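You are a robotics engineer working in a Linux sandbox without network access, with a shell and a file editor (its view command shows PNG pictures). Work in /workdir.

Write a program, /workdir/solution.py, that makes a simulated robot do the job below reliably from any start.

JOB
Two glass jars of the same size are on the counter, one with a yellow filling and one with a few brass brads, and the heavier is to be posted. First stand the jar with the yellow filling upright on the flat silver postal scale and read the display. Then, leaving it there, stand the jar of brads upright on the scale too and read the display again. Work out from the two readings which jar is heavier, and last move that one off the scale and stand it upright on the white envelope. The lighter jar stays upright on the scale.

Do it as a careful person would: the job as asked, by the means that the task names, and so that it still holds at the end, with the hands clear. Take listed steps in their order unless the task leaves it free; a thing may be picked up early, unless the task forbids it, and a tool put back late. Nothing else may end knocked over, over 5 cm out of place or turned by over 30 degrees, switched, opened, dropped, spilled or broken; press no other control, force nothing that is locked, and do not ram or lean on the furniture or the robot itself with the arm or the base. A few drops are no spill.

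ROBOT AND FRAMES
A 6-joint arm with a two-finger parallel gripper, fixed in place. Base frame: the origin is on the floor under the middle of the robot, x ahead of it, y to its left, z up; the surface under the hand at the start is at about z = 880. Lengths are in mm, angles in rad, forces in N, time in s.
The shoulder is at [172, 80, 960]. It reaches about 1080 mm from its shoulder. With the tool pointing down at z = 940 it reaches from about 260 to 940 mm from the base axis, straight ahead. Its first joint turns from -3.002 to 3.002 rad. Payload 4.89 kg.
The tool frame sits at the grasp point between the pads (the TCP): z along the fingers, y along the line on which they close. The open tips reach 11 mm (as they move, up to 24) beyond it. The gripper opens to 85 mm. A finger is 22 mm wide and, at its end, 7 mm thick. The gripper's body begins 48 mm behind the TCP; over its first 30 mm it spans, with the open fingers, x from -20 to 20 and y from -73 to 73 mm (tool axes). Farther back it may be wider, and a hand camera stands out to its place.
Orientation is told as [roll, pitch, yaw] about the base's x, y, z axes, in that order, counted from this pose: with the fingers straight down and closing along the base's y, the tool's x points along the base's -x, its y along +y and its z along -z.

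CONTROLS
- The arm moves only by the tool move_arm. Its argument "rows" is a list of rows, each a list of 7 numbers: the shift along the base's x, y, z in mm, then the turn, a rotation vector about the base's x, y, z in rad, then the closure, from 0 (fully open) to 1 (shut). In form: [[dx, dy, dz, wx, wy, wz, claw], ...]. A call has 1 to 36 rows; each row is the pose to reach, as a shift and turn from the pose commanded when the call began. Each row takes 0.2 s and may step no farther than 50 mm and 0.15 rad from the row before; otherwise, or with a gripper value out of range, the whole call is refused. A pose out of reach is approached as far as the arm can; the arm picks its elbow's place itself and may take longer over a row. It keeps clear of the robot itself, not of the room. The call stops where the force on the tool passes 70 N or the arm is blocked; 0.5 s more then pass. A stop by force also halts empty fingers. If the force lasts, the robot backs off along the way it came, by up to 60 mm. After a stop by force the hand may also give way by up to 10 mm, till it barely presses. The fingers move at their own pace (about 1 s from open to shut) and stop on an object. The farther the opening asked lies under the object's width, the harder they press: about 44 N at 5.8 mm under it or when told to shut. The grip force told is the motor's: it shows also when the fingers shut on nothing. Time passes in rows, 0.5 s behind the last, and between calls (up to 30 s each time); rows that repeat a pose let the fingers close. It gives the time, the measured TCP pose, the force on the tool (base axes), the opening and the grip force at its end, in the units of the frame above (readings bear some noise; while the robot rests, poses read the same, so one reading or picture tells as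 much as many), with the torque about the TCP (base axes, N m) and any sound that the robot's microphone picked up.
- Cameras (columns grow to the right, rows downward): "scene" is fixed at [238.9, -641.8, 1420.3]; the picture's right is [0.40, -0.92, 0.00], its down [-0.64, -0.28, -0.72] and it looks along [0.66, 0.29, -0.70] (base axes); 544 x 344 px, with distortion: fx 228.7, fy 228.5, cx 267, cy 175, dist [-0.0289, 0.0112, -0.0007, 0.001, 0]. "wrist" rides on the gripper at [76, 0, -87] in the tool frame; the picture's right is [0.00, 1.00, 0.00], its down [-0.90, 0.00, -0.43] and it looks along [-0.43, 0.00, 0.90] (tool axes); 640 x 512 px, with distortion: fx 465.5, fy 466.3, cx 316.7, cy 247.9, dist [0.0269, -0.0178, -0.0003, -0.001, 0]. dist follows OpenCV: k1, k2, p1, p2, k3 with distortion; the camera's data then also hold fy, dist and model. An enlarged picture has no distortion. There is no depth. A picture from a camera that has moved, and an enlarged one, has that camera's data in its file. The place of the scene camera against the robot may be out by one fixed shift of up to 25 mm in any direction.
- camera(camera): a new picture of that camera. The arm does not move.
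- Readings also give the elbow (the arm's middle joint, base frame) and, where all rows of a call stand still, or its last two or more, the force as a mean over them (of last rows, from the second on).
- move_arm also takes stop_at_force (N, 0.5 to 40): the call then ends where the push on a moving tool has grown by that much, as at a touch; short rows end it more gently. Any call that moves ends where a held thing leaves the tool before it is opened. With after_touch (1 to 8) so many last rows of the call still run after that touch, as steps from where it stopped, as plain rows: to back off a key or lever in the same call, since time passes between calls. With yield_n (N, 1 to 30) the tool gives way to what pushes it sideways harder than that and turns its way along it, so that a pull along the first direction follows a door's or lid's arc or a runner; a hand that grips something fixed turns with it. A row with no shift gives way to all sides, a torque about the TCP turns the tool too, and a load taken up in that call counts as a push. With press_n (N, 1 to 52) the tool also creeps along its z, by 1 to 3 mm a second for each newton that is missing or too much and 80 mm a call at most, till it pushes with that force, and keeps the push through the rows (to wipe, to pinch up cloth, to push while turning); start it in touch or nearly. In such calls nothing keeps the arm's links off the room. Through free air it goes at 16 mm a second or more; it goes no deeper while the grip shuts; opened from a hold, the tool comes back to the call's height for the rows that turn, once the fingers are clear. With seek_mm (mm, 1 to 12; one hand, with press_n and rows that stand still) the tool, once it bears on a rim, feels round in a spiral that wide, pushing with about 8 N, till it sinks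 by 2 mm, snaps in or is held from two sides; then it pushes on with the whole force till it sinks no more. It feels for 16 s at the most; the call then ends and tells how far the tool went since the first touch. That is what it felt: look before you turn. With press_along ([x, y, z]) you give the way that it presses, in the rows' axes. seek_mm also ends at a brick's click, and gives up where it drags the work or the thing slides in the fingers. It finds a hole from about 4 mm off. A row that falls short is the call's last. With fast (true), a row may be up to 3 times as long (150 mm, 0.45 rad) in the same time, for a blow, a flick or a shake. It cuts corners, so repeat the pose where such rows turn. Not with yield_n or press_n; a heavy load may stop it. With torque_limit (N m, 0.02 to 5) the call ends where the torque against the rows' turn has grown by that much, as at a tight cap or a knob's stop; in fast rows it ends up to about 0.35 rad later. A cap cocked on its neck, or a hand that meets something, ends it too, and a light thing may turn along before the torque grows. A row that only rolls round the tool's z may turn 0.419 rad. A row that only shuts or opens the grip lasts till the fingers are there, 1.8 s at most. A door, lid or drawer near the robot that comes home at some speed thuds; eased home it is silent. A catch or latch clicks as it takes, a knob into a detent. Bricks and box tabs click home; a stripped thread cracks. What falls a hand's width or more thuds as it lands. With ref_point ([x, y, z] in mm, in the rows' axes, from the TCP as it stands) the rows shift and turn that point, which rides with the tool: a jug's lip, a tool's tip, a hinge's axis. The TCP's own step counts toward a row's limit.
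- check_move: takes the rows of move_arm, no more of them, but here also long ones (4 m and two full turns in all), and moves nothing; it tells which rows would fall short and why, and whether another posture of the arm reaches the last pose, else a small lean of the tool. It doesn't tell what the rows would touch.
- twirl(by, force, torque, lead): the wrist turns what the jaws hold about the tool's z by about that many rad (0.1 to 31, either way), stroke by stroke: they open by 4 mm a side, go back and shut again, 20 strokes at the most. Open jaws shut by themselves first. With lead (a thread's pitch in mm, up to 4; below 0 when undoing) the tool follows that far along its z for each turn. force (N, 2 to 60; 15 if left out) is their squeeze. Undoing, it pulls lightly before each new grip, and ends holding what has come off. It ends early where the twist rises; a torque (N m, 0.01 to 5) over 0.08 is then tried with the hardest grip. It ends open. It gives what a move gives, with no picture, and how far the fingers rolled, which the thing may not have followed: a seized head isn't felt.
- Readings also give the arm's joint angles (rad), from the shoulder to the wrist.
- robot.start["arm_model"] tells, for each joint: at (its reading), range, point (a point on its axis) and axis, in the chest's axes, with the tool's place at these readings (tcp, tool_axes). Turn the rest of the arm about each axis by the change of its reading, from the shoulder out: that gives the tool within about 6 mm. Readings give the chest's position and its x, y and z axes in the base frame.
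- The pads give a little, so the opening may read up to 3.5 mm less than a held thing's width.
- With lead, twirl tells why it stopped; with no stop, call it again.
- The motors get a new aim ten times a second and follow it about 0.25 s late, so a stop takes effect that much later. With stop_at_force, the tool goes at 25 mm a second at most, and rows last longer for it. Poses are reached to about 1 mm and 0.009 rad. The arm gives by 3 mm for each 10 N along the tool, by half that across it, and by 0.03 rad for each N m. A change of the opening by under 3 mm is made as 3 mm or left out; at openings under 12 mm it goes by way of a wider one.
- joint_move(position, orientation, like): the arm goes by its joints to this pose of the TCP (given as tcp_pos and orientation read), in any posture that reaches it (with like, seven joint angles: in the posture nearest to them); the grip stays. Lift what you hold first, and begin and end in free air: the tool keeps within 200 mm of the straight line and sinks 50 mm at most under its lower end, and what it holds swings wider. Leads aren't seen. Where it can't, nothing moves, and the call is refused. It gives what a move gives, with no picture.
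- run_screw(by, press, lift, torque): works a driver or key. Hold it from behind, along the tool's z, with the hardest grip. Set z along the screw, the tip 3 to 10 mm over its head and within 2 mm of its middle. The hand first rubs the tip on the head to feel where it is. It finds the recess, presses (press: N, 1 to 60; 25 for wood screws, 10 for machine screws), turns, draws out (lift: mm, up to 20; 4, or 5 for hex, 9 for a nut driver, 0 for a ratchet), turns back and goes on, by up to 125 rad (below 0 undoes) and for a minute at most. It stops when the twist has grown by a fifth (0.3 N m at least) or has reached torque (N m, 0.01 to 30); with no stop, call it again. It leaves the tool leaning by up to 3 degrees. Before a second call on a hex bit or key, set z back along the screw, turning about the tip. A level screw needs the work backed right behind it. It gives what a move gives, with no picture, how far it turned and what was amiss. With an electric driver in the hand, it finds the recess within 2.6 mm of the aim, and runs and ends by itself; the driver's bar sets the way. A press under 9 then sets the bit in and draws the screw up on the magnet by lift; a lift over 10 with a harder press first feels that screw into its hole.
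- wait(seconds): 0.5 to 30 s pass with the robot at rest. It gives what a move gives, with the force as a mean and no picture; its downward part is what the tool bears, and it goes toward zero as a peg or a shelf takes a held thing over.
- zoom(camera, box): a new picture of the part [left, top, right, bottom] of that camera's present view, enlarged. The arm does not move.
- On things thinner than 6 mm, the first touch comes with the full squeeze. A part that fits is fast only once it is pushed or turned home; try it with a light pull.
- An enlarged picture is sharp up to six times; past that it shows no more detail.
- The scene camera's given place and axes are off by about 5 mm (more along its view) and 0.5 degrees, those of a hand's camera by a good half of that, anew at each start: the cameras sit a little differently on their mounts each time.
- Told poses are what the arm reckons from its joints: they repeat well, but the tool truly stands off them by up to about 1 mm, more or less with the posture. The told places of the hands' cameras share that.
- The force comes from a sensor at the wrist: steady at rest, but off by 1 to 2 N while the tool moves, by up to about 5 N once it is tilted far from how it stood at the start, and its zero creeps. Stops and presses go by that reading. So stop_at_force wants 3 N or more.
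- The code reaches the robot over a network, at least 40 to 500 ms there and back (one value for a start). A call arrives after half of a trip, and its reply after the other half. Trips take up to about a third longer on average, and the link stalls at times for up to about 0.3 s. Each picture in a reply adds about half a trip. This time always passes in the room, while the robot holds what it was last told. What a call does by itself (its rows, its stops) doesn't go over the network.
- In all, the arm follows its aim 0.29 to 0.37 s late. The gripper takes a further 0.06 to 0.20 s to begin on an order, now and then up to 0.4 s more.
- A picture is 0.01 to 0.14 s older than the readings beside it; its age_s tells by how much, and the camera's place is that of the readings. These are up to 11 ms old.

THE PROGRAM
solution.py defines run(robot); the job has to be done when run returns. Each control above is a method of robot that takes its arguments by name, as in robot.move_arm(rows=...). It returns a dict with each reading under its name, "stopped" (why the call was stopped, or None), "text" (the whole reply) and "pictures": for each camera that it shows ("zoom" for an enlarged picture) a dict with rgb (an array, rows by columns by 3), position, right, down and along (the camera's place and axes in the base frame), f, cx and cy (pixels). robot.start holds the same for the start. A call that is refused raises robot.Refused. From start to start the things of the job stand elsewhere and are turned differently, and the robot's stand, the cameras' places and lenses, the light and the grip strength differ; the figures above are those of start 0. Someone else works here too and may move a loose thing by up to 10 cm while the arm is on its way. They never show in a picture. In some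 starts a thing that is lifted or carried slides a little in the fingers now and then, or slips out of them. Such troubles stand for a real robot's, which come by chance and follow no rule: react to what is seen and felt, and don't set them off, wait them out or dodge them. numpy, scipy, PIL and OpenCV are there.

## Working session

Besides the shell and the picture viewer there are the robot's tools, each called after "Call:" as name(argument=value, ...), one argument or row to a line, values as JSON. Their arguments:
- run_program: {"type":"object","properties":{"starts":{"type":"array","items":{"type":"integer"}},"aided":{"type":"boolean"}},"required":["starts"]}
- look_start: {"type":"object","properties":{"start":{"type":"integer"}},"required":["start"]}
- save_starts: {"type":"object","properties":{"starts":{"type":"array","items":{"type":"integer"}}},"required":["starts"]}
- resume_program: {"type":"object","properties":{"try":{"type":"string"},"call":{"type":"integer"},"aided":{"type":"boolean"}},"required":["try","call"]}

Start 0 reads:
time: 0.0
tcp_pos: [433.4, -291.2, 1147.2]
orientation: [0.0, -0.002, 0.0]
ft_force: [0.0, 0.0, 0.0]
wrist_torque: [0.0, 0.0, 0.0]
finger_gap: 85.1
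finger_force: 0.0
joint angles: [-0.949, -0.091, 0.0, 1.646, 1.557, 1.569, -0.949]
elbow: [43.0, 34.9, 1383.0]
chest position: [0.0, 0.0, 960.0]
chest axes: [[1.0, 0.0, 0.0], [0.0, 1.0, 0.0], [0.0, 0.0, 1.0]]
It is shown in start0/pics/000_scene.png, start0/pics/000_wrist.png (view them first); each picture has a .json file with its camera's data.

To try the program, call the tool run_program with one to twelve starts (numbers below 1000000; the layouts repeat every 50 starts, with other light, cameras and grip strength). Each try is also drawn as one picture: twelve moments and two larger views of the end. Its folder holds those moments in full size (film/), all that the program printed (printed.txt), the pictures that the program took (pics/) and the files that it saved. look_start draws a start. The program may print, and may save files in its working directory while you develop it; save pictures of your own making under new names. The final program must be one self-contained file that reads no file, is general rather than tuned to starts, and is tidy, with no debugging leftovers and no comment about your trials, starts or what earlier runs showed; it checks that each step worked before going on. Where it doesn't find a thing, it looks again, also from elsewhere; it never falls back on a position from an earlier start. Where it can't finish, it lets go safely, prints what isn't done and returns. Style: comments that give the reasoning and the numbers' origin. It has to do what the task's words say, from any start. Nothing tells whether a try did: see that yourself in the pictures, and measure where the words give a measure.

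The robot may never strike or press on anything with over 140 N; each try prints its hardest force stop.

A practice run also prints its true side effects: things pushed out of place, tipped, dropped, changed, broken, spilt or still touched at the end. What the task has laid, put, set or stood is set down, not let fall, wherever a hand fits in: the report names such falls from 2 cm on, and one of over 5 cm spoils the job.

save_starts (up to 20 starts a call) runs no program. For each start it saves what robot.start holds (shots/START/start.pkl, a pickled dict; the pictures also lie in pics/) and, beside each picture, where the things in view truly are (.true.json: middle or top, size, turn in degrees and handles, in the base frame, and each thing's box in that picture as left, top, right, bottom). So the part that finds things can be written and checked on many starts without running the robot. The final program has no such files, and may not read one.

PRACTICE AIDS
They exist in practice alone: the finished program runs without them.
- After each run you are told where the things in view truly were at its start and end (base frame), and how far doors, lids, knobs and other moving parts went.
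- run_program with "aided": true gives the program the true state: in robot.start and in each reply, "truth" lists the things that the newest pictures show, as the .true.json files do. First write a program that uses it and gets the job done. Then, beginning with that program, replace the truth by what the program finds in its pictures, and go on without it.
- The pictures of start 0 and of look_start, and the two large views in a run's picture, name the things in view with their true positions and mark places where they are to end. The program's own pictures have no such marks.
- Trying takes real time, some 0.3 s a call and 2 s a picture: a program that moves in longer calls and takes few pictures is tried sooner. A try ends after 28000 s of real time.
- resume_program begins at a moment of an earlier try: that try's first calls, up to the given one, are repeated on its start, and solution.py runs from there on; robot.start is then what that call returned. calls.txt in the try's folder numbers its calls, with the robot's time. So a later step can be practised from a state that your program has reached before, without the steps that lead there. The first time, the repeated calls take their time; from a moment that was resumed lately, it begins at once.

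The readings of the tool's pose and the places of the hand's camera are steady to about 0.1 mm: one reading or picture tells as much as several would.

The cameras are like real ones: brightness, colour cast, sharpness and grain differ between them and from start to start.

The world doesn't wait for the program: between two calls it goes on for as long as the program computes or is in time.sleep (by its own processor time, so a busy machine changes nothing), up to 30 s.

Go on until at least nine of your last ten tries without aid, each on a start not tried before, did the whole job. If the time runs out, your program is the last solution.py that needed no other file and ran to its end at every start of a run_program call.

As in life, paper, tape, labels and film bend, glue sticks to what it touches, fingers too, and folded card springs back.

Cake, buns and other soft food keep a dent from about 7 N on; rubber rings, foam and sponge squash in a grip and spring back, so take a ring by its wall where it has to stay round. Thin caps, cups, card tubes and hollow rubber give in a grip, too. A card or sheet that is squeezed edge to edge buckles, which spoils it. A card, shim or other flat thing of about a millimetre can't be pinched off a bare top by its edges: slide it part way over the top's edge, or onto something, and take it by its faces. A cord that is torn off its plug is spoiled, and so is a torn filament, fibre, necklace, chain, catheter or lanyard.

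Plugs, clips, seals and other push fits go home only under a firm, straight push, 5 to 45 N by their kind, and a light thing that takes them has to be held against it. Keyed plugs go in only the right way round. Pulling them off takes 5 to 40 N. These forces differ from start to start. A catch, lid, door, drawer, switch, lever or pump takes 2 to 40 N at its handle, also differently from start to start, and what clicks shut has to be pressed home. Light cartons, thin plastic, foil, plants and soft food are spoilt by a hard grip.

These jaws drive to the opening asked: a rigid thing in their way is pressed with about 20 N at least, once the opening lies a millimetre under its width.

```bash
cd /workdir; ls -laR . | head -50; cat start0/pics/*.json; nproc; python3 -c "import cv2, numpy, scipy; print(cv2.__version__, numpy.__version__, scipy.__version__)"
```

```text
.:
total 16
drwxr-xr-x  4 agent agent 4096 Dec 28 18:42 .
drwxr-xr-x 22 root  root  4096 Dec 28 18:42 ..
drwxr-xr-x  2 agent agent 4096 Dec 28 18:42 pics
drwxr-xr-x  3 agent agent 4096 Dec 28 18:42 start0

./pics:
total 8
drwxr-xr-x 2 agent agent 4096 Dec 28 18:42 .
drwxr-xr-x 4 agent agent 4096 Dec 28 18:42 ..

./start0:
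total 12
drwxr-xr-x 3 agent agent 4096 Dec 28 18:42 .
drwxr-xr-x 4 agent agent 4096 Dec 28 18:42 ..
drwxr-xr-x 2 agent agent 4096 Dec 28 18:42 pics

./start0/pics:
total 732
drwxr-xr-x 2 agent agent   4096 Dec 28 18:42 .
drwxr-xr-x 3 agent agent   4096 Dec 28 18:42 ..
-rw-r--r-- 1 agent agent    274 Jan  1  1970 000_scene.json
-rw-r--r-- 1 agent agent 324178 Jan  1  1970 000_scene.png
-rw-r--r-- 1 agent agent    272 Jan  1  1970 000_wrist.json
-rw-r--r-- 1 agent agent 404165 Jan  1  1970 000_wrist.png
{"position": [238.9, -641.8, 1420.3], "right": [0.3979, -0.9174, 0.0], "down": [-0.6378, -0.2767, -0.7188], "along": [0.6594, 0.286, -0.6953], "f": 228.7, "cx": 267.0, "cy": 175.0, "fy": 228.5, "dist": [-0.0289, 0.0112, -0.0007, 0.001, 0], "model": "radial", "age_s": 0.065}{"position": [355.9, -290.1, 1234.4], "right": [0.0002, 1.0, -0.0008], "down": [0.9024, 0.0002, 0.431], "along": [0.431, -0.0008, -0.9024], "f": 465.5, "cx": 316.7, "cy": 247.9, "fy": 466.3, "dist": [0.0269, -0.0178, -0.0003, -0.001, 0], "model": "radial", "age_s": 0.077}2
4.12.0 2.3.5 1.16.1
```

View /workdir/start0/pics/000_scene.png

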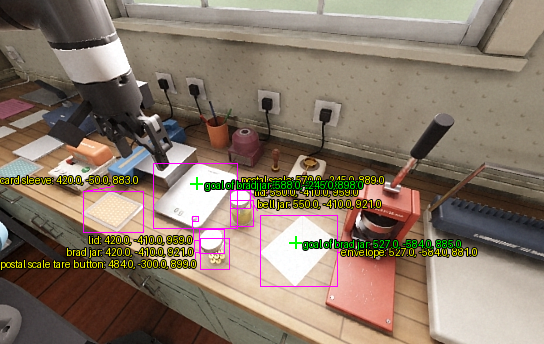

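View /workdir/start0/pics/000_wrist.png

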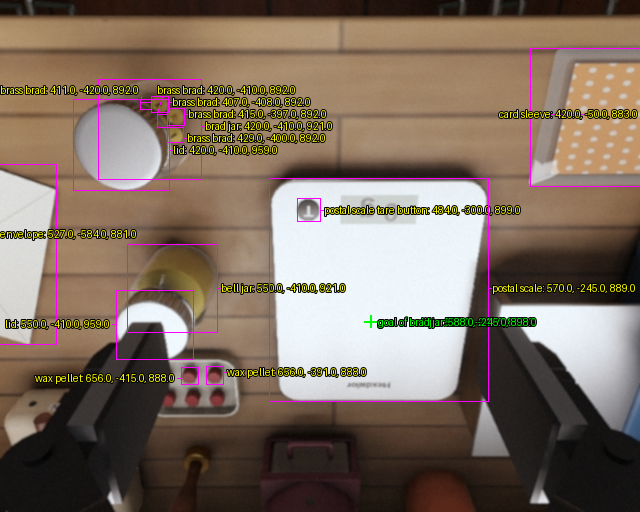

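Call:
save_starts(
  starts=[0,1,2,3,4,5,6,7,8,9,10,11,12,13,14,15,16,17,18,19],
)

```text
shots/0: start.pkl, pics/000_scene.true.json, pics/000_wrist.true.json
shots/1: start.pkl, pics/000_scene.true.json, pics/000_wrist.true.json
shots/2: start.pkl, pics/000_scene.true.json, pics/000_wrist.true.json
shots/3: start.pkl, pics/000_scene.true.json, pics/000_wrist.true.json
shots/4: start.pkl, pics/000_scene.true.json, pics/000_wrist.true.json
shots/5: start.pkl, pics/000_scene.true.json, pics/000_wrist.true.json
shots/6: start.pkl, pics/000_scene.true.json, pics/000_wrist.true.json
shots/7: start.pkl, pics/000_scene.true.json, pics/000_wrist.true.json
shots/8: start.pkl, pics/000_scene.true.json, pics/000_wrist.true.json
shots/9: start.pkl, pics/000_scene.true.json, pics/000_wrist.true.json
shots/10: start.pkl, pics/000_scene.true.json, pics/000_wrist.true.json
shots/11: start.pkl, pics/000_scene.true.json, pics/000_wrist.true.json
shots/12: start.pkl, pics/000_scene.true.json, pics/000_wrist.true.json
shots/13: start.pkl, pics/000_scene.true.json, pics/000_wrist.true.json
shots/14: start.pkl, pics/000_scene.true.json, pics/000_wrist.true.json
shots/15: start.pkl, pics/000_scene.true.json, pics/000_wrist.true.json
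shots/16: start.pkl, pics/000_scene.true.json, pics/000_wrist.true.json
shots/17: start.pkl, pics/000_scene.true.json, pics/000_wrist.true.json
shots/18: start.pkl, pics/000_scene.true.json, pics/000_wrist.true.json
shots/19: start.pkl, pics/000_scene.true.json, pics/000_wrist.true.json
```

Call:
save_starts(
  starts=[20,21,22,23,24,25,26,27,28,29,30,31,32,33,34,35,36,37,38,39],
)

```text
shots/20: start.pkl, pics/000_scene.true.json, pics/000_wrist.true.json
shots/21: start.pkl, pics/000_scene.true.json, pics/000_wrist.true.json
shots/22: start.pkl, pics/000_scene.true.json, pics/000_wrist.true.json
shots/23: start.pkl, pics/000_scene.true.json, pics/000_wrist.true.json
shots/24: start.pkl, pics/000_scene.true.json, pics/000_wrist.true.json
shots/25: start.pkl, pics/000_scene.true.json, pics/000_wrist.true.json
shots/26: start.pkl, pics/000_scene.true.json, pics/000_wrist.true.json
shots/27: start.pkl, pics/000_scene.true.json, pics/000_wrist.true.json
shots/28: start.pkl, pics/000_scene.true.json, pics/000_wrist.true.json
shots/29: start.pkl, pics/000_scene.true.json, pics/000_wrist.true.json
shots/30: start.pkl, pics/000_scene.true.json, pics/000_wrist.true.json
shots/31: start.pkl, pics/000_scene.true.json, pics/000_wrist.true.json
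shots/32: start.pkl, pics/000_scene.true.json, pics/000_wrist.true.json
shots/33: start.pkl, pics/000_scene.true.json, pics/000_wrist.true.json
shots/34: start.pkl, pics/000_scene.true.json, pics/000_wrist.true.json
shots/35: start.pkl, pics/000_scene.true.json, pics/000_wrist.true.json
shots/36: start.pkl, pics/000_scene.true.json, pics/000_wrist.true.json
shots/37: start.pkl, pics/000_scene.true.json, pics/000_wrist.true.json
shots/38: start.pkl, pics/000_scene.true.json, pics/000_wrist.true.json
shots/39: start.pkl, pics/000_scene.true.json, pics/000_wrist.true.json
```

```bash
cd /workdir; ls -R shots/0; cat shots/0/pics/000_scene.true.json; echo; cat shots/0/pics/000_wrist.true.json; python3 -c "
import pickle
d=pickle.load(open('shots/0/start.pkl','rb'))
for k,v in d.items():
    if k=='pictures':
        for c,p in v.items(): print(c,{a:(b if a!='rgb' else b.shape) for a,b in p.items()})
    else: print(k,v)
"
```

```text
shots/0:
pics
start.pkl

shots/0/pics:
000_scene.json
000_scene.png
000_scene.true.json
000_wrist.json
000_wrist.png
000_wrist.true.json
{"time_s": 0.0, "things": [{"name": "bell jar", "centre": [550.0, -410.0, 921.0], "size": [60.0, 60.0, 83.0], "yaw": 90.0, "tilt": 0, "foot_top_z": [880.0, 963.0], "box": [230, 200, 253, 226]}, {"name": "postal scale pan", "top": [588.0, -245.0, 898.0], "size": [146.0, 140.0], "yaw": -90.0}, {"name": "brad jar", "centre": [420.0, -410.0, 921.0], "size": [60.0, 60.0, 83.0], "yaw": 90.0, "tilt": 0, "foot_top_z": [880.0, 963.0], "box": [200, 238, 229, 269]}, {"name": "envelope", "centre": [527.0, -584.0, 881.0], "size": [114.0, 162.0, 2.0], "yaw": 68.0, "tilt": 0, "foot_top_z": [880.0, 882.0], "box": [260, 215, 337, 286]}, {"name": "lid", "centre": [420.0, -410.0, 959.0], "size": [51.0, 51.0, 15.0], "yaw": 90.0,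 "tilt": 0, "foot_top_z": [951.0, 966.0], "box": [199, 229, 224, 253]}, {"name": "lid", "centre": [550.0, -410.0, 959.0], "size": [51.0, 51.0, 15.0], "yaw": 90.0, "tilt": 0, "foot_top_z": [951.0, 966.0], "box": [230, 190, 250, 208]}, {"name": "postal scale tare button", "centre": [484.0, -300.0, 899.0], "handles": [[484.0, -300.0, 901.0]], "moves": "slides", "axis": [0.0, 0.0, -1.0], "now": -0.0, "shut_open": [0.0, 2.0], "box": [192, 216, 198, 221]}, {"name": "brass brad", "centre": [415.0, -397.0, 892.0], "size": [11.0, 11.0, 16.0], "yaw": 1.0, "tilt": 0, "foot_top_z": [884.0, 900.0]}, {"name": "brass brad", "centre": [429.0, -400.0, 892.0], "size": [11.0, 11.0, 16.0], "yaw": -56.0, "tilt": 0, "foot_top_z": [884.0, 900.0]}, {"name": "brass brad", "centre": [407.0, -408.0, 892.0], "size": [11.0, 11.0, 16.0], "yaw": -77.0, "tilt": 0, "foot_top_z": [884.0, 900.0]}, {"name": "brass brad", "centre": [420.0, -410.0, 892.0], "size": [11.0, 11.0, 16.0], "yaw": 76.0, "tilt": 0, "foot_top_z": [884.0, 900.0]}, {"name": "brass brad", "centre": [411.0, -420.0, 892.0], "size": [11.0, 11.0, 16.0], "yaw": 28.0, "tilt": 0, "foot_top_z": [884.0, 900.0]}, {"name": "postal scale", "centre": [570.0, -245.0, 889.0], "size": [170.0, 220.0, 18.0], "yaw": -90.0, "tilt": 0, "foot_top_z": [880.0, 898.0], "box": [153, 163, 237, 228]}, {"name": "wax pellet", "centre": [656.0, -391.0, 888.0], "size": [14.0, 14.0, 9.0], "yaw": 55.0, "tilt": 0, "foot_top_z": [884.0, 893.0]}, {"name": "card sleeve", "centre": [420.0, -50.0, 883.0], "size": [100.0, 150.0, 6.0], "yaw": 180.0, "tilt": 0, "foot_top_z": [880.0, 886.0], "box": [83, 191, 143, 232]}, {"name": "wax pellet", "centre": [656.0, -415.0, 888.0], "size": [14.0, 14.0, 9.0], "yaw": 108.0, "tilt": 0, "foot_top_z": [884.0, 893.0]}]}
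{"time_s": 0.0, "things": [{"name": "bell jar", "centre": [550.0, -410.0, 921.0], "size": [60.0, 60.0, 83.0], "yaw": 90.0, "tilt": 0, "foot_top_z": [880.0, 963.0], "box": [127, 244, 217, 332]}, {"name": "postal scale pan", "top": [588.0, -245.0, 898.0], "size": [146.0, 140.0], "yaw": -90.0}, {"name": "brad jar", "centre": [420.0, -410.0, 921.0], "size": [60.0, 60.0, 83.0], "yaw": 90.0, "tilt": 0, "foot_top_z": [880.0, 963.0], "box": [98, 79, 201, 179]}, {"name": "envelope", "centre": [527.0, -584.0, 881.0], "size": [114.0, 162.0, 2.0], "yaw": 68.0, "tilt": 0, "foot_top_z": [880.0, 882.0], "box": [-17, 164, 56, 344]}, {"name": "lid", "centre": [420.0, -410.0, 959.0], "size": [51.0, 51.0, 15.0], "yaw": 90.0, "tilt": 0, "foot_top_z": [951.0, 966.0], "box": [73, 99, 169, 190]}, {"name": "lid", "centre": [550.0, -410.0, 959.0], "size": [51.0, 51.0, 15.0], "yaw": 90.0, "tilt": 0, "foot_top_z": [951.0, 966.0], "box": [116, 290, 193, 359]}, {"name": "postal scale tare button", "centre": [484.0, -300.0, 899.0], "handles": [[484.0, -300.0, 901.0]], "moves": "slides", "axis": [0.0, 0.0, -1.0], "now": -0.0, "shut_open": [0.0, 2.0], "box": [297, 198, 320, 221]}, {"name": "brass brad", "centre": [415.0, -397.0, 892.0], "size": [11.0, 11.0, 16.0], "yaw": 1.0, "tilt": 0, "foot_top_z": [884.0, 900.0], "box": [167, 108, 184, 125]}, {"name": "brass brad", "centre": [429.0, -400.0, 892.0], "size": [11.0, 11.0, 16.0], "yaw": -56.0, "tilt": 0, "foot_top_z": [884.0, 900.0], "box": [167, 127, 183, 142]}, {"name": "brass brad", "centre": [407.0, -408.0, 892.0], "size": [11.0, 11.0, 16.0], "yaw": -77.0, "tilt": 0, "foot_top_z": [884.0, 900.0], "box": [151, 96, 168, 112]}, {"name": "brass brad", "centre": [420.0, -410.0, 892.0], "size": [11.0, 11.0, 16.0], "yaw": 76.0, "tilt": 0, "foot_top_z": [884.0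, 900.0], "box": [157, 114, 167, 127]}, {"name": "brass brad", "centre": [411.0, -420.0, 892.0], "size": [11.0, 11.0, 16.0], "yaw": 28.0, "tilt": 0, "foot_top_z": [884.0, 900.0], "box": [140, 102, 151, 109]}, {"name": "postal scale", "centre": [570.0, -245.0, 889.0], "size": [170.0, 220.0, 18.0], "yaw": -90.0, "tilt": 0, "foot_top_z": [880.0, 898.0], "box": [269, 178, 488, 401]}, {"name": "wax pellet", "centre": [656.0, -391.0, 888.0], "size": [14.0, 14.0, 9.0], "yaw": 55.0, "tilt": 0, "foot_top_z": [884.0, 893.0], "box": [206, 366, 223, 384]}, {"name": "card sleeve", "centre": [420.0, -50.0, 883.0], "size": [100.0, 150.0, 6.0], "yaw": 180.0, "tilt": 0, "foot_top_z": [880.0, 886.0], "box": [530, 48, 650, 186]}, {"name": "wax pellet", "centre": [656.0, -415.0, 888.0], "size": [14.0, 14.0, 9.0], "yaw": 108.0, "tilt": 0, "foot_top_z": [884.0, 893.0], "box": [181, 367, 198, 384]}]}stopped None
text time: 0.0
tcp_pos: [433.4, -291.2, 1147.2]
orientation: [0.0, -0.002, 0.0]
ft_force: [0.0, 0.0, 0.0]
wrist_torque: [0.0, 0.0, 0.0]
finger_gap: 85.1
finger_force: 0.0
joint angles: [-0.949, -0.091, 0.0, 1.646, 1.557, 1.569, -0.949]
elbow: [43.0, 34.9, 1383.0]
chest position: [0.0, 0.0, 960.0]
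chest axes: [[1.0, 0.0, 0.0], [0.0, 1.0, 0.0], [0.0, 0.0, 1.0]]
time 0.0
tcp_pos [433.4, -291.2, 1147.2]
orientation [0.0, -0.002, 0.0]
ft_force [0.0, 0.0, 0.0]
wrist_torque [0.0, 0.0, 0.0]
finger_gap 85.1
finger_force 0.0
joint angles [-0.949, -0.091, 0.0, 1.646, 1.557, 1.569, -0.949]
elbow [43.0, 34.9, 1383.0]
chest position [0.0, 0.0, 960.0]
chest axes [[1.0, 0.0, 0.0], [0.0, 1.0, 0.0], [0.0, 0.0, 1.0]]
scene {'position': array([ 238.9, -641.8, 1420.3]), 'right': array([ 0.3979, -0.9174,  0.    ]), 'down': array([-0.6378, -0.2767, -0.7188]), 'along': array([ 0.6594,  0.286 , -0.6953]), 'f': 228.7, 'cx': 267.0, 'cy': 175.0, 'fy': 228.5, 'dist': array([-0.0289,  0.0112, -0.0007,  0.001 ,  0.    ]), 'model': 'radial', 'age_s': 0.065, 'rgb': (344, 544, 3)}
wrist {'position': array([ 355.9, -290.1, 1234.4]), 'right': array([ 2.e-04,  1.e+00, -8.e-04]), 'down': array([9.024e-01, 2.000e-04, 4.310e-01]), 'along': array([ 4.310e-01, -8.000e-04, -9.024e-01]), 'f': 465.5, 'cx': 316.7, 'cy': 247.9, 'fy': 466.3, 'dist': array([ 0.0269, -0.0178, -0.0003, -0.001 ,  0.    ]), 'model': 'radial', 'age_s': 0.077, 'rgb': (512, 640, 3)}
arm_model {'at': [-0.94998, -0.08988, 0.0, 1.6455, 1.55683, 1.56975, -0.95016], 'range': [[-2.96706, 2.96706], [-1.65806, 1.95477], [0.0, 0.0], [0.03491, 2.86234], [-1.15192, 4.76475], [-2.96706, 2.96706], [-3.05433, 3.05433]], 'point': [[60.0, 0.0, 0.0], [172.3, 80.3, 0.0], [172.3, 80.3, 0.0], [43.5, 35.1, 423.3], [271.5, -283.7, 429.2], [374.8, -209.8, 429.2], [433.1, -291.2, 329.4]], 'axis': [[0.0, 0.0, 1.0], [0.8134, 0.5817, 0.0], [0.0, 0.0, 0.0], [0.8134, 0.5817, 0.0], [-0.8134, -0.5817, 0.0], [-0.5817, 0.8134, -0.0013], [0.0016, -0.0004, -1.0]], 'slides': [False, False, False, False, False, False, False], 'tcp': [433.4, -291.3, 187.3], 'tool_axes': [[-1.0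, -0.0001, -0.0016], [-0.0001, 1.0, -0.0004], [0.0016, -0.0004, -1.0]]}
```

Call:
save_starts(
  starts=[40,41,42,43,44,45,46,47,48,49],
)

```text
shots/40: start.pkl, pics/000_scene.true.json, pics/000_wrist.true.json
shots/41: start.pkl, pics/000_scene.true.json, pics/000_wrist.true.json
shots/42: start.pkl, pics/000_scene.true.json, pics/000_wrist.true.json
shots/43: start.pkl, pics/000_scene.true.json, pics/000_wrist.true.json
shots/44: start.pkl, pics/000_scene.true.json, pics/000_wrist.true.json
shots/45: start.pkl, pics/000_scene.true.json, pics/000_wrist.true.json
shots/46: start.pkl, pics/000_scene.true.json, pics/000_wrist.true.json
shots/47: start.pkl, pics/000_scene.true.json, pics/000_wrist.true.json
shots/48: start.pkl, pics/000_scene.true.json, pics/000_wrist.true.json
shots/49: start.pkl, pics/000_scene.true.json, pics/000_wrist.true.json
```

```bash
cd /workdir; mkdir -p dev; cat > dev/montage.py <<'E'
import pickle,numpy as np,cv2,sys,json
for cam,n,cols,sc in (('scene',12,3,1),('wrist',12,4,0.7)):
  for b in range(0,40,n):
    ims=[]
    for s in range(b,min(b+n,40)):
        d=pickle.load(open(f'shots/{s}/start.pkl','rb'))
        im=cv2.resize(d['pictures'][cam]['rgb'][:,:,::-1].copy(),None,fx=sc,fy=sc,interpolation=cv2.INTER_AREA)
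        cv2.putText(im,str(s),(5,20),0,0.7,(0,255,0),2)
        ims.append(im)
    while len(ims)%cols: ims.append(ims[0]*0)
    cv2.imwrite(f'dev/m_{cam}_{b}.png',np.vstack([np.hstack(ims[i:i+cols]) for i in range(0,len(ims),cols)]))
E
python3 dev/montage.py
python3 - <<'E'
import pickle,json
for s in range(40):
    d=pickle.load(open(f'shots/{s}/start.pkl','rb'))
    T={}
    for c in('scene','wrist'):
        for t in json.load(open(f'shots/{s}/pics/000_{c}.true.json'))['things']: T[t['name']]=t
    o=f"{s} tcp{d['tcp_pos']} cam{d['pictures']['scene']['position']} "
    for n in ('bell jar','brad jar','postal scale','envelope'):
        t=T.get(n)
        o+=f"| {n[:4]} {t['centre']} {t['yaw']} " if t else f'| {n} none'
    print(o)
    print('      ',[ (n,T[n].get('size')) for n in T if n not in('wax pellet',)])
E
```

```text
0 tcp[433.4, -291.2, 1147.2] cam[ 238.9 -641.8 1420.3] | bell [550.0, -410.0, 921.0] 90.0 | brad [420.0, -410.0, 921.0] 90.0 | post [570.0, -245.0, 889.0] -90.0 | enve [527.0, -584.0, 881.0] 68.0 
       [('bell jar', [60.0, 60.0, 83.0]), ('postal scale pan', [146.0, 140.0]), ('brad jar', [60.0, 60.0, 83.0]), ('envelope', [114.0, 162.0, 2.0]), ('lid', [51.0, 51.0, 15.0]), ('postal scale tare button', None), ('brass brad', [11.0, 11.0, 16.0]), ('postal scale', [170.0, 220.0, 18.0]), ('card sleeve', [100.0, 150.0, 6.0])]
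1 tcp[541.1, -146.3, 1122.7] cam[ 413.6 -496.1 1415.4] | bell [550.0, -460.0, 921.0] 90.0 | brad [420.0, -460.0, 921.0] 90.0 | post [570.0, -295.0, 889.0] -90.0 | enve [529.0, -584.0, 881.0] 86.0 
       [('bell jar', [60.0, 60.0, 83.0]), ('postal scale pan', [146.0, 140.0]), ('brad jar', [60.0, 60.0, 83.0]), ('envelope', [114.0, 162.0, 2.0]), ('bag sealer arm', None), ('bag sealer', [202.0, 290.0, 88.0]), ('card sleeve', [100.0, 150.0, 6.0]), ('postal scale', [170.0, 220.0, 18.0]), ('price labeller print button', None), ('postal scale tare button', None), ('price labeller six dollar button', None), ('coloured pencil', [8.0, 7.0, 165.0]), ('price labeller five dollar button', None), ('price labeller', [205.0, 150.0, 90.0])]
2 tcp[572.8, -232.1, 1090.0] cam[  70.3 -653.2 1580.4] | bell [550.0, -410.0, 921.0] 90.0 | brad [420.0, -410.0, 921.0] 90.0 | post [570.0, -245.0, 889.0] -90.0 | enve [511.0, -567.0, 881.0] 24.0 
       [('bell jar', [60.0, 60.0, 83.0]), ('postal scale pan', [146.0, 140.0]), ('brad jar', [60.0, 60.0, 83.0]), ('envelope', [114.0, 162.0, 2.0]), ('postal scale', [170.0, 220.0, 18.0]), ('lid', [51.0, 51.0, 15.0]), ('postal scale tare button', None), ('bag sealer arm', None), ('pencil sharpener', [95.0, 95.0, 108.0]), ('shavings tray', None), ('wax dish', [90.0, 70.0, 12.0])]
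3 tcp[543.1, -137.7, 1125.0] cam[ 232.5 -637.6 1417.8] | bell [550.0, -460.0, 921.0] 90.0 | brad [420.0, -460.0, 921.0] 90.0 | post [570.0, -295.0, 889.0] -90.0 | enve [480.0, -623.0, 881.0] -128.0 
       [('bell jar', [60.0, 60.0, 83.0]), ('postal scale pan', [146.0, 140.0]), ('brad jar', [60.0, 60.0, 83.0]), ('envelope', [114.0, 162.0, 2.0]), ('bag sealer arm', None), ('bag sealer', [202.0, 290.0, 88.0]), ('card sleeve', [100.0, 150.0, 6.0]), ('postal scale', [170.0, 220.0, 18.0]), ('price labeller print button', None), ('price labeller six dollar button', None), ('postal scale tare button', None), ('coloured pencil', [8.0, 7.0, 165.0]), ('price labeller five dollar button', None), ('price labeller', [205.0, 150.0, 90.0])]
4 tcp[213.3, -433.3, 1154.9] cam[ 394.8 -498.2 1412.2] | bell [500.0, -510.0, 921.0] 90.0 | brad [370.0, -510.0, 921.0] 90.0 | post [520.0, -345.0, 889.0] -90.0 | enve [453.0, -674.0, 881.0] -106.0 
       [('bell jar', [60.0, 60.0, 83.0]), ('postal scale pan', [146.0, 140.0]), ('brad jar', [60.0, 60.0, 83.0]), ('envelope', [114.0, 162.0, 2.0]), ('lid', [51.0, 51.0, 15.0]), ('brass brad', [11.0, 11.0, 16.0]), ('postal scale tare button', None), ('postal scale', [170.0, 220.0, 18.0]), ('card sleeve', [100.0, 150.0, 6.0])]
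5 tcp[490.8, -31.8, 1162.3] cam[  56.  -630.7 1420.1] | bell [600.0, -460.0, 921.0] 90.0 | brad [470.0, -460.0, 921.0] 90.0 | post [620.0, -295.0, 889.0] -90.0 | enve [582.0, -637.0, 881.0] -78.0 
       [('bell jar', [60.0, 60.0, 83.0]), ('postal scale pan', [146.0, 140.0]), ('brad jar', [60.0, 60.0, 83.0]), ('envelope', [114.0, 162.0, 2.0]), ('bag sealer arm', None), ('price labeller six dollar button', None), ('price labeller print button', None), ('price labeller five dollar button', None), ('card sleeve', [100.0, 150.0, 6.0]), ('price labeller four dollar button', None), ('price labeller', [205.0, 150.0, 90.0]), ('price labeller three dollar button', None), ('price labeller power switch', None), ('bag sealer', [202.0, 290.0, 88.0]), ('postal scale', [170.0, 220.0, 18.0]), ('postal scale tare button', None)]
6 tcp[17.5, -566.2, 1153.9] cam[ 388.7 -644.  1574.7] | bell [500.0, -510.0, 921.0] 90.0 | brad [370.0, -510.0, 921.0] 90.0 | postal scale none| enve [373.0, -662.0, 881.0] 99.0 
       [('bell jar', [60.0, 60.0, 83.0]), ('postal scale pan', [146.0, 140.0]), ('brad jar', [60.0, 60.0, 83.0]), ('envelope', [114.0, 162.0, 2.0]), ('lid', [51.0, 51.0, 15.0]), ('brass brad', [11.0, 11.0, 16.0])]
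7 tcp[254.3, -546.7, 1100.7] cam[ 394.5 -494.8 1412.6] | bell [500.0, -460.0, 921.0] 90.0 | brad [370.0, -460.0, 921.0] 90.0 | postal scale none| enve [463.0, -636.0, 881.0] 173.0 
       [('bell jar', [60.0, 60.0, 83.0]), ('postal scale pan', [146.0, 140.0]), ('brad jar', [60.0, 60.0, 83.0]), ('envelope', [114.0, 162.0, 2.0]), ('lid', [51.0, 51.0, 15.0]), ('brass brad', [11.0, 11.0, 16.0]), ('postal scale tare button', None), ('wax warmer power switch', None)]
8 tcp[539.7, -150.2, 1193.9] cam[ 237.8 -499.7 1417.8] | bell [500.0, -460.0, 921.0] 90.0 | brad [370.0, -460.0, 921.0] 90.0 | post [520.0, -295.0, 889.0] -90.0 | enve [360.0, -590.0, 881.0] 0.0 
       [('bell jar', [60.0, 60.0, 83.0]), ('postal scale pan', [146.0, 140.0]), ('brad jar', [60.0, 60.0, 83.0]), ('envelope', [114.0, 162.0, 2.0]), ('bag sealer arm', None), ('bag sealer', [202.0, 290.0, 88.0]), ('coloured pencil', [8.0, 7.0, 165.0]), ('postal scale', [170.0, 220.0, 18.0]), ('card sleeve', [100.0, 150.0, 6.0]), ('price labeller print button', None), ('pen cup', [76.0, 74.0, 95.0]), ('postal scale tare button', None), ('price labeller six dollar button', None), ('pencil sharpener', [95.0, 95.0, 108.0])]
9 tcp[556.2, -68.6, 1138.4] cam[ 413.9 -494.6 1415.8] | bell [600.0, -460.0, 921.0] 90.0 | brad [470.0, -460.0, 921.0] 90.0 | post [620.0, -295.0, 889.0] -90.0 | enve [537.0, -593.0, 881.0] 101.0 
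       [('bell jar', [60.0, 60.0, 83.0]), ('postal scale pan', [146.0, 140.0]), ('brad jar', [60.0, 60.0, 83.0]), ('envelope', [114.0, 162.0, 2.0]), ('bag sealer arm', None), ('price labeller print button', None), ('price labeller six dollar button', None), ('bag sealer', [202.0, 290.0, 88.0]), ('card sleeve', [100.0, 150.0, 6.0]), ('price labeller five dollar button', None), ('price labeller', [205.0, 150.0, 90.0]), ('price labeller four dollar button', None), ('price labeller power switch', None), ('price labeller three dollar button', None), ('postal scale', [170.0, 220.0, 18.0]), ('postal scale tare button', None)]
10 tcp[560.0, -17.3, 1170.9] cam[ 404.7 -492.6 1573.1] | bell [550.0, -460.0, 921.0] 90.0 | brad [420.0, -460.0, 921.0] 90.0 | post [570.0, -295.0, 889.0] -90.0 | enve [519.0, -646.0, 881.0] -80.0 
       [('bell jar', [60.0, 60.0, 83.0]), ('postal scale pan', [146.0, 140.0]), ('brad jar', [60.0, 60.0, 83.0]), ('envelope', [114.0, 162.0, 2.0]), ('bag sealer arm', None), ('bag sealer', [202.0, 290.0, 88.0]), ('price labeller print button', None), ('price labeller six dollar button', None), ('price labeller', [205.0, 150.0, 90.0]), ('price labeller five dollar button', None), ('price labeller power switch', None), ('card sleeve', [100.0, 150.0, 6.0]), ('price labeller cord', None), ('coloured pencil', [8.0, 7.0, 165.0]), ('postal scale', [170.0, 220.0, 18.0]), ('bag sealer plug', [36.0, 40.0, 43.0])]
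11 tcp[335.0, -501.8, 1133.7] cam[ 396.6 -641.7 1413.1] | bell [550.0, -460.0, 921.0] 90.0 | brad [420.0, -460.0, 921.0] 90.0 | post [570.0, -295.0, 889.0] -90.0 | enve [439.0, -626.0, 881.0] 109.0 
       [('bell jar', [60.0, 60.0, 83.0]), ('postal scale pan', [146.0, 140.0]), ('brad jar', [60.0, 60.0, 83.0]), ('envelope', [114.0, 162.0, 2.0]), ('lid', [51.0, 51.0, 15.0]), ('brass brad', [11.0, 11.0, 16.0]), ('postal scale tare button', None), ('postal scale', [170.0, 220.0, 18.0])]
12 tcp[370.6, -418.5, 1174.2] cam[ 404.1 -505.2 1572.4] | bell [600.0, -460.0, 921.0] 90.0 | brad [470.0, -460.0, 921.0] 90.0 | post [620.0, -295.0, 889.0] -90.0 | enve [569.0, -611.0, 881.0] 164.0 
       [('bell jar', [60.0, 60.0, 83.0]), ('postal scale pan', [146.0, 140.0]), ('brad jar', [60.0, 60.0, 83.0]), ('envelope', [114.0, 162.0, 2.0]), ('lid', [51.0, 51.0, 15.0]), ('brass brad', [11.0, 11.0, 16.0]), ('postal scale tare button', None), ('postal scale', [170.0, 220.0, 18.0]), ('card sleeve', [100.0, 150.0, 6.0])]
13 tcp[268.3, -514.3, 1110.4] cam[ 395.4 -640.7 1413.6] | bell [550.0, -460.0, 921.0] 90.0 | brad [420.0, -460.0, 921.0] 90.0 | post [570.0, -295.0, 889.0] -90.0 | enve [469.0, -648.0, 881.0] -106.0 
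       [('bell jar', [60.0, 60.0, 83.0]), ('postal scale pan', [146.0, 140.0]), ('brad jar', [60.0, 60.0, 83.0]), ('envelope', [114.0, 162.0, 2.0]), ('lid', [51.0, 51.0, 15.0]), ('brass brad', [11.0, 11.0, 16.0]), ('postal scale tare button', None), ('postal scale', [170.0, 220.0, 18.0])]
14 tcp[356.3, -400.1, 1087.9] cam[ 232.7 -641.1 1416.3] | bell [550.0, -460.0, 921.0] 90.0 | brad [420.0, -460.0, 921.0] 90.0 | post [570.0, -295.0, 889.0] -90.0 | enve [439.0, -631.0, 881.0] -48.0 
       [('bell jar', [60.0, 60.0, 83.0]), ('postal scale pan', [146.0, 140.0]), ('brad jar', [60.0, 60.0, 83.0]), ('envelope', [114.0, 162.0, 2.0]), ('lid', [51.0, 51.0, 15.0]), ('brass brad', [11.0, 11.0, 16.0]), ('postal scale tare button', None), ('postal scale', [170.0, 220.0, 18.0])]
15 tcp[234.1, -448.6, 1168.4] cam[ 391.2 -639.1 1415.4] | bell [550.0, -410.0, 921.0] 90.0 | brad [420.0, -410.0, 921.0] 90.0 | postal scale none| enve [448.0, -589.0, 881.0] -71.0 
       [('bell jar', [60.0, 60.0, 83.0]), ('postal scale pan', [146.0, 140.0]), ('brad jar', [60.0, 60.0, 83.0]), ('envelope', [114.0, 162.0, 2.0]), ('lid', [51.0, 51.0, 15.0]), ('brass brad', [11.0, 11.0, 16.0]), ('postal scale tare button', None)]
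16 tcp[325.4, -353.3, 1133.3] cam[  61.8 -634.6 1419.2] | bell [500.0, -460.0, 921.0] 90.0 | brad [370.0, -460.0, 921.0] 90.0 | post [520.0, -295.0, 889.0] -90.0 | enve [499.0, -626.0, 881.0] -126.0 
       [('bell jar', [60.0, 60.0, 83.0]), ('postal scale pan', [146.0, 140.0]), ('brad jar', [60.0, 60.0, 83.0]), ('envelope', [114.0, 162.0, 2.0]), ('lid', [51.0, 51.0, 15.0]), ('postal scale tare button', None), ('brass brad', [11.0, 11.0, 16.0]), ('postal scale', [170.0, 220.0, 18.0]), ('card sleeve', [100.0, 150.0, 6.0])]
17 tcp[512.9, -225.9, 1147.8] cam[  66.  -639.7 1418.8] | bell [500.0, -460.0, 921.0] 90.0 | brad [370.0, -460.0, 921.0] 90.0 | post [520.0, -295.0, 889.0] -90.0 | enve [458.0, -634.0, 881.0] 175.0 
       [('bell jar', [60.0, 60.0, 83.0]), ('postal scale pan', [146.0, 140.0]), ('brad jar', [60.0, 60.0, 83.0]), ('envelope', [114.0, 162.0, 2.0]), ('bag sealer arm', None), ('postal scale', [170.0, 220.0, 18.0]), ('postal scale tare button', None), ('lid', [51.0, 51.0, 15.0]), ('bag sealer', [202.0, 290.0, 88.0]), ('coloured pencil', [8.0, 7.0, 165.0]), ('card sleeve', [100.0, 150.0, 6.0]), ('pencil sharpener', [95.0, 95.0, 108.0])]
18 tcp[550.5, -107.8, 1148.4] cam[  72.3 -643.7 1583.5] | bell [600.0, -460.0, 921.0] 90.0 | brad [470.0, -460.0, 921.0] 90.0 | post [620.0, -295.0, 889.0] -90.0 | enve [467.0, -615.0, 881.0] 35.0 
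       [('bell jar', [60.0, 60.0, 83.0]), ('postal scale pan', [146.0, 140.0]), ('brad jar', [60.0, 60.0, 83.0]), ('envelope', [114.0, 162.0, 2.0]), ('bag sealer arm', None), ('card sleeve', [100.0, 150.0, 6.0]), ('bag sealer', [202.0, 290.0, 88.0]), ('price labeller print button', None), ('price labeller six dollar button', None), ('price labeller five dollar button', None), ('postal scale', [170.0, 220.0, 18.0]), ('price labeller', [205.0, 150.0, 90.0]), ('price labeller four dollar button', None), ('postal scale tare button', None), ('price labeller three dollar button', None), ('lid', [51.0, 51.0, 15.0])]
19 tcp[475.9, -391.7, 1136.5] cam[  67.2 -638.  1580.8] | bell [550.0, -510.0, 921.0] 90.0 | brad [420.0, -510.0, 921.0] 90.0 | post [570.0, -345.0, 889.0] -90.0 | enve [504.0, -666.0, 881.0] 97.0 
       [('bell jar', [60.0, 60.0, 83.0]), ('postal scale pan', [146.0, 140.0]), ('brad jar', [60.0, 60.0, 83.0]), ('envelope', [114.0, 162.0, 2.0]), ('lid', [51.0, 51.0, 15.0]), ('postal scale tare button', None), ('postal scale', [170.0, 220.0, 18.0]), ('brass brad', [11.0, 11.0, 16.0])]
20 tcp[483.4, -283.8, 1193.0] cam[ 237.8 -504.3 1578.3] | bell [550.0, -510.0, 921.0] 90.0 | brad [420.0, -510.0, 921.0] 90.0 | post [570.0, -345.0, 889.0] -90.0 | enve [473.0, -678.0, 881.0] -11.0 
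       [('bell jar', [60.0, 60.0, 83.0]), ('postal scale pan', [146.0, 140.0]), ('brad jar', [60.0, 60.0, 83.0]), ('envelope', [114.0, 162.0, 2.0]), ('bag sealer arm', None), ('postal scale tare button', None), ('postal scale', [170.0, 220.0, 18.0]), ('lid', [51.0, 51.0, 15.0]), ('card sleeve', [100.0, 150.0, 6.0]), ('bag sealer', [202.0, 290.0, 88.0]), ('brass brad', [11.0, 11.0, 16.0])]
21 tcp[31.6, -513.6, 1147.9] cam[ 394.2 -497.2 1572.4] | bell [500.0, -460.0, 921.0] 90.0 | brad [370.0, -460.0, 921.0] 90.0 | postal scale none| enve [501.0, -592.0, 881.0] -86.0 
       [('bell jar', [60.0, 60.0, 83.0]), ('postal scale pan', [146.0, 140.0]), ('brad jar', [60.0, 60.0, 83.0]), ('envelope', [114.0, 162.0, 2.0]), ('lid', [51.0, 51.0, 15.0]), ('brass brad', [11.0, 11.0, 16.0])]
22 tcp[523.5, 34.7, 1177.6] cam[  71.9 -650.8 1581.9] | bell [550.0, -460.0, 921.0] 90.0 | brad [420.0, -460.0, 921.0] 90.0 | postal scale none| enve [528.0, -626.0, 881.0] 94.0 
       [('bell jar', [60.0, 60.0, 83.0]), ('postal scale pan', [146.0, 140.0]), ('brad jar', [60.0, 60.0, 83.0]), ('envelope', [114.0, 162.0, 2.0]), ('bag sealer arm', None), ('price labeller print button', None), ('price labeller six dollar button', None), ('price labeller five dollar button', None), ('price labeller', [205.0, 150.0, 90.0]), ('price labeller four dollar button', None), ('price labeller power switch', None), ('price labeller three dollar button', None), ('bag sealer', [202.0, 290.0, 88.0]), ('card sleeve', [100.0, 150.0, 6.0]), ('price labeller cord', None), ('photo printer print button', None)]
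23 tcp[535.7, -165.4, 1126.0] cam[ 236.5 -493.1 1418. ] | bell [550.0, -410.0, 921.0] 90.0 | brad [420.0, -410.0, 921.0] 90.0 | post [570.0, -245.0, 889.0] -90.0 | enve [466.0, -577.0, 881.0] -63.0 
       [('bell jar', [60.0, 60.0, 83.0]), ('postal scale pan', [146.0, 140.0]), ('brad jar', [60.0, 60.0, 83.0]), ('envelope', [114.0, 162.0, 2.0]), ('bag sealer arm', None), ('postal scale', [170.0, 220.0, 18.0]), ('postal scale tare button', None), ('bag sealer', [202.0, 290.0, 88.0]), ('card sleeve', [100.0, 150.0, 6.0]), ('lid', [51.0, 51.0, 15.0]), ('coloured pencil', [8.0, 7.0, 165.0]), ('pencil sharpener', [95.0, 95.0, 108.0])]
24 tcp[500.6, -210.9, 1168.6] cam[ 414.3 -497.2 1575.7] | bell [550.0, -510.0, 921.0] 90.0 | brad [420.0, -510.0, 921.0] 90.0 | post [570.0, -345.0, 889.0] -90.0 | enve [484.0, -692.0, 881.0] -96.0 
       [('bell jar', [60.0, 60.0, 83.0]), ('postal scale pan', [146.0, 140.0]), ('brad jar', [60.0, 60.0, 83.0]), ('envelope', [114.0, 162.0, 2.0]), ('bag sealer arm', None), ('card sleeve', [100.0, 150.0, 6.0]), ('bag sealer', [202.0, 290.0, 88.0]), ('postal scale', [170.0, 220.0, 18.0]), ('postal scale tare button', None), ('price labeller six dollar button', None), ('price labeller print button', None), ('price labeller five dollar button', None), ('lid', [51.0, 51.0, 15.0]), ('coloured pencil', [8.0, 7.0, 165.0]), ('price labeller', [205.0, 150.0, 90.0])]
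25 tcp[560.3, -34.8, 1182.2] cam[  65.7 -634.  1422.6] | bell [550.0, -460.0, 921.0] 90.0 | brad [420.0, -460.0, 921.0] 90.0 | post [570.0, -295.0, 889.0] -90.0 | enve [531.0, -618.0, 881.0] 167.0 
       [('bell jar', [60.0, 60.0, 83.0]), ('postal scale pan', [146.0, 140.0]), ('brad jar', [60.0, 60.0, 83.0]), ('envelope', [114.0, 162.0, 2.0]), ('bag sealer arm', None), ('bag sealer', [202.0, 290.0, 88.0]), ('price labeller print button', None), ('price labeller', [205.0, 150.0, 90.0]), ('price labeller power switch', None), ('card sleeve', [100.0, 150.0, 6.0]), ('coloured pencil', [8.0, 7.0, 165.0]), ('postal scale', [170.0, 220.0, 18.0]), ('price labeller cord', None), ('bag sealer plug', [36.0, 40.0, 43.0])]
26 tcp[535.8, -243.0, 1155.3] cam[ 415.2 -642.9 1417.1] | bell [500.0, -460.0, 921.0] 90.0 | brad [370.0, -460.0, 921.0] 90.0 | post [520.0, -295.0, 889.0] -90.0 | enve [477.0, -604.0, 881.0] -27.0 
       [('bell jar', [60.0, 60.0, 83.0]), ('postal scale pan', [146.0, 140.0]), ('brad jar', [60.0, 60.0, 83.0]), ('envelope', [114.0, 162.0, 2.0]), ('bag sealer arm', None), ('postal scale', [170.0, 220.0, 18.0]), ('lid', [51.0, 51.0, 15.0]), ('postal scale tare button', None), ('coloured pencil', [8.0, 7.0, 165.0]), ('bag sealer', [202.0, 290.0, 88.0]), ('pencil sharpener', [95.0, 95.0, 108.0]), ('shavings tray', None)]
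27 tcp[91.5, -561.7, 1088.3] cam[ 219.4 -634.7 1416.1] | bell [600.0, -510.0, 921.0] 90.0 | brad [470.0, -510.0, 921.0] 90.0 | postal scale none| enve [571.0, -665.0, 881.0] -79.0 
       [('bell jar', [60.0, 60.0, 83.0]), ('postal scale pan', [146.0, 140.0]), ('brad jar', [60.0, 60.0, 83.0]), ('envelope', [114.0, 162.0, 2.0]), ('lid', [51.0, 51.0, 15.0])]
28 tcp[279.0, -346.2, 1171.9] cam[ 235.  -635.8 1420.5] | bell [600.0, -460.0, 921.0] 90.0 | brad [470.0, -460.0, 921.0] 90.0 | post [620.0, -295.0, 889.0] -90.0 | enve [597.0, -637.0, 881.0] -63.0 
       [('bell jar', [60.0, 60.0, 83.0]), ('postal scale pan', [146.0, 140.0]), ('brad jar', [60.0, 60.0, 83.0]), ('envelope', [114.0, 162.0, 2.0]), ('lid', [51.0, 51.0, 15.0]), ('brass brad', [11.0, 11.0, 16.0]), ('postal scale tare button', None), ('card sleeve', [100.0, 150.0, 6.0]), ('postal scale', [170.0, 220.0, 18.0])]
29 tcp[424.4, -178.7, 1107.3] cam[ 236.8 -644.6 1417.8] | bell [550.0, -460.0, 921.0] 90.0 | brad [420.0, -460.0, 921.0] 90.0 | post [570.0, -295.0, 889.0] -90.0 | enve [445.0, -611.0, 881.0] -123.0 
       [('bell jar', [60.0, 60.0, 83.0]), ('postal scale pan', [146.0, 140.0]), ('brad jar', [60.0, 60.0, 83.0]), ('envelope', [114.0, 162.0, 2.0]), ('card sleeve', [100.0, 150.0, 6.0]), ('bag sealer arm', None), ('postal scale tare button', None), ('postal scale', [170.0, 220.0, 18.0]), ('price labeller six dollar button', None), ('lid', [51.0, 51.0, 15.0]), ('price labeller print button', None), ('bag sealer', [202.0, 290.0, 88.0]), ('price labeller five dollar button', None), ('brass brad', [11.0, 11.0, 16.0])]
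30 tcp[190.4, -492.6, 1139.7] cam[ 224.1 -639.5 1414. ] | bell [600.0, -460.0, 921.0] 90.0 | brad [470.0, -460.0, 921.0] 90.0 | postal scale none| enve [540.0, -632.0, 881.0] 165.0 
       [('bell jar', [60.0, 60.0, 83.0]), ('postal scale pan', [146.0, 140.0]), ('brad jar', [60.0, 60.0, 83.0]), ('envelope', [114.0, 162.0, 2.0]), ('lid', [51.0, 51.0, 15.0]), ('brass brad', [11.0, 11.0, 16.0]), ('postal scale tare button', None)]
31 tcp[516.1, -18.2, 1161.8] cam[ 236.  -638.2 1419.7] | bell [500.0, -460.0, 921.0] 90.0 | brad [370.0, -460.0, 921.0] 90.0 | postal scale none| enve [422.0, -570.0, 881.0] 85.0 
       [('bell jar', [60.0, 60.0, 83.0]), ('postal scale pan', [146.0, 140.0]), ('brad jar', [60.0, 60.0, 83.0]), ('envelope', [114.0, 162.0, 2.0]), ('bag sealer arm', None), ('bag sealer', [202.0, 290.0, 88.0]), ('price labeller print button', None), ('price labeller six dollar button', None), ('price labeller', [205.0, 150.0, 90.0]), ('price labeller five dollar button', None), ('price labeller four dollar button', None), ('price labeller power switch', None), ('price labeller three dollar button', None), ('card sleeve', [100.0, 150.0, 6.0]), ('price labeller cord', None), ('coloured pencil', [8.0, 7.0, 165.0])]
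32 tcp[468.3, -174.2, 1098.3] cam[  73.4 -498.2 1583.9] | bell [600.0, -460.0, 921.0] 90.0 | brad [470.0, -460.0, 921.0] 90.0 | post [620.0, -295.0, 889.0] -90.0 | enve [474.0, -625.0, 881.0] 62.0 
       [('bell jar', [60.0, 60.0, 83.0]), ('postal scale pan', [146.0, 140.0]), ('brad jar', [60.0, 60.0, 83.0]), ('envelope', [114.0, 162.0, 2.0]), ('card sleeve', [100.0, 150.0, 6.0]), ('bag sealer arm', None), ('postal scale tare button', None), ('postal scale', [170.0, 220.0, 18.0]), ('price labeller six dollar button', None), ('price labeller print button', None), ('lid', [51.0, 51.0, 15.0]), ('bag sealer', [202.0, 290.0, 88.0]), ('price labeller five dollar button', None), ('price labeller four dollar button', None), ('price labeller', [205.0, 150.0, 90.0])]
33 tcp[517.2, -84.2, 1145.7] cam[  66.5 -643.9 1577.7] | bell [600.0, -510.0, 921.0] 90.0 | brad [470.0, -510.0, 921.0] 90.0 | post [620.0, -345.0, 889.0] -90.0 | enve [540.0, -676.0, 881.0] -97.0 
       [('bell jar', [60.0, 60.0, 83.0]), ('postal scale pan', [146.0, 140.0]), ('brad jar', [60.0, 60.0, 83.0]), ('envelope', [114.0, 162.0, 2.0]), ('bag sealer arm', None), ('price labeller six dollar button', None), ('price labeller print button', None), ('price labeller five dollar button', None), ('card sleeve', [100.0, 150.0, 6.0]), ('price labeller four dollar button', None), ('price labeller', [205.0, 150.0, 90.0]), ('bag sealer', [202.0, 290.0, 88.0]), ('price labeller power switch', None), ('price labeller three dollar button', None), ('postal scale', [170.0, 220.0, 18.0]), ('postal scale tare button', None)]
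34 tcp[383.2, -314.1, 1137.1] cam[ 238.4 -637.8 1422. ] | bell [600.0, -460.0, 921.0] 90.0 | brad [470.0, -460.0, 921.0] 90.0 | post [620.0, -295.0, 889.0] -90.0 | enve [610.0, -628.0, 881.0] 113.0 
       [('bell jar', [60.0, 60.0, 83.0]), ('postal scale pan', [146.0, 140.0]), ('brad jar', [60.0, 60.0, 83.0]), ('envelope', [114.0, 162.0, 2.0]), ('lid', [51.0, 51.0, 15.0]), ('postal scale tare button', None), ('brass brad', [11.0, 11.0, 16.0]), ('postal scale', [170.0, 220.0, 18.0]), ('card sleeve', [100.0, 150.0, 6.0])]
35 tcp[518.5, -213.2, 1173.6] cam[  74.2 -653.5 1425.6] | bell [550.0, -460.0, 921.0] 90.0 | brad [420.0, -460.0, 921.0] 90.0 | post [570.0, -295.0, 889.0] -90.0 | enve [514.0, -613.0, 881.0] -9.0 
       [('bell jar', [60.0, 60.0, 83.0]), ('postal scale pan', [146.0, 140.0]), ('brad jar', [60.0, 60.0, 83.0]), ('envelope', [114.0, 162.0, 2.0]), ('bag sealer arm', None), ('postal scale', [170.0, 220.0, 18.0]), ('postal scale tare button', None), ('lid', [51.0, 51.0, 15.0]), ('card sleeve', [100.0, 150.0, 6.0]), ('bag sealer', [202.0, 290.0, 88.0]), ('coloured pencil', [8.0, 7.0, 165.0]), ('brass brad', [11.0, 11.0, 16.0]), ('pencil sharpener', [95.0, 95.0, 108.0])]
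36 tcp[543.8, -243.1, 1087.0] cam[ 238.4 -648.8 1418.4] | bell [600.0, -510.0, 921.0] 90.0 | brad [470.0, -510.0, 921.0] 90.0 | post [620.0, -345.0, 889.0] -90.0 | enve [527.0, -674.0, 881.0] -127.0 
       [('bell jar', [60.0, 60.0, 83.0]), ('postal scale pan', [146.0, 140.0]), ('brad jar', [60.0, 60.0, 83.0]), ('envelope', [114.0, 162.0, 2.0]), ('bag sealer arm', None), ('postal scale', [170.0, 220.0, 18.0]), ('card sleeve', [100.0, 150.0, 6.0]), ('postal scale tare button', None), ('bag sealer', [202.0, 290.0, 88.0]), ('lid', [51.0, 51.0, 15.0]), ('brass brad', [11.0, 11.0, 16.0]), ('coloured pencil', [8.0, 7.0, 165.0])]
37 tcp[545.1, -60.4, 1182.6] cam[ 239.7 -494.6 1420.3] | bell [600.0, -410.0, 921.0] 90.0 | brad [470.0, -410.0, 921.0] 90.0 | post [620.0, -245.0, 889.0] -90.0 | enve [589.0, -581.0, 881.0] 88.0 
       [('bell jar', [60.0, 60.0, 83.0]), ('postal scale pan', [146.0, 140.0]), ('brad jar', [60.0, 60.0, 83.0]), ('envelope', [114.0, 162.0, 2.0]), ('bag sealer arm', None), ('card sleeve', [100.0, 150.0, 6.0]), ('bag sealer', [202.0, 290.0, 88.0]), ('price labeller six dollar button', None), ('price labeller print button', None), ('price labeller five dollar button', None), ('postal scale', [170.0, 220.0, 18.0]), ('price labeller', [205.0, 150.0, 90.0]), ('price labeller four dollar button', None), ('postal scale tare button', None), ('price labeller power switch', None), ('price labeller three dollar button', None)]
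38 tcp[555.4, -76.6, 1091.5] cam[ 410.4 -495.7 1413.9] | bell [500.0, -510.0, 921.0] 90.0 | brad [370.0, -510.0, 921.0] 90.0 | postal scale none| enve [435.0, -669.0, 881.0] 152.0 
       [('bell jar', [60.0, 60.0, 83.0]), ('postal scale pan', [146.0, 140.0]), ('brad jar', [60.0, 60.0, 83.0]), ('envelope', [114.0, 162.0, 2.0]), ('bag sealer arm', None), ('bag sealer', [202.0, 290.0, 88.0]), ('price labeller print button', None), ('price labeller', [205.0, 150.0, 90.0]), ('price labeller six dollar button', None), ('price labeller five dollar button', None), ('price labeller power switch', None), ('price labeller four dollar button', None), ('card sleeve', [100.0, 150.0, 6.0]), ('price labeller cord', None), ('price labeller three dollar button', None), ('coloured pencil', [8.0, 7.0, 165.0])]
39 tcp[552.3, 2.2, 1166.6] cam[ 238.2 -646.2 1578.6] | bell [600.0, -460.0, 921.0] 90.0 | brad [470.0, -460.0, 921.0] 90.0 | post [620.0, -295.0, 889.0] -90.0 | enve [481.0, -618.0, 881.0] -143.0 
       [('bell jar', [60.0, 60.0, 83.0]), ('postal scale pan', [146.0, 140.0]), ('brad jar', [60.0, 60.0, 83.0]), ('envelope', [114.0, 162.0, 2.0]), ('bag sealer arm', None), ('price labeller print button', None), ('price labeller six dollar button', None), ('price labeller five dollar button', None), ('price labeller', [205.0, 150.0, 90.0]), ('price labeller four dollar button', None), ('price labeller power switch', None), ('bag sealer', [202.0, 290.0, 88.0]), ('price labeller three dollar button', None), ('card sleeve', [100.0, 150.0, 6.0]), ('price labeller cord', None), ('postal scale', [170.0, 220.0, 18.0])]
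```

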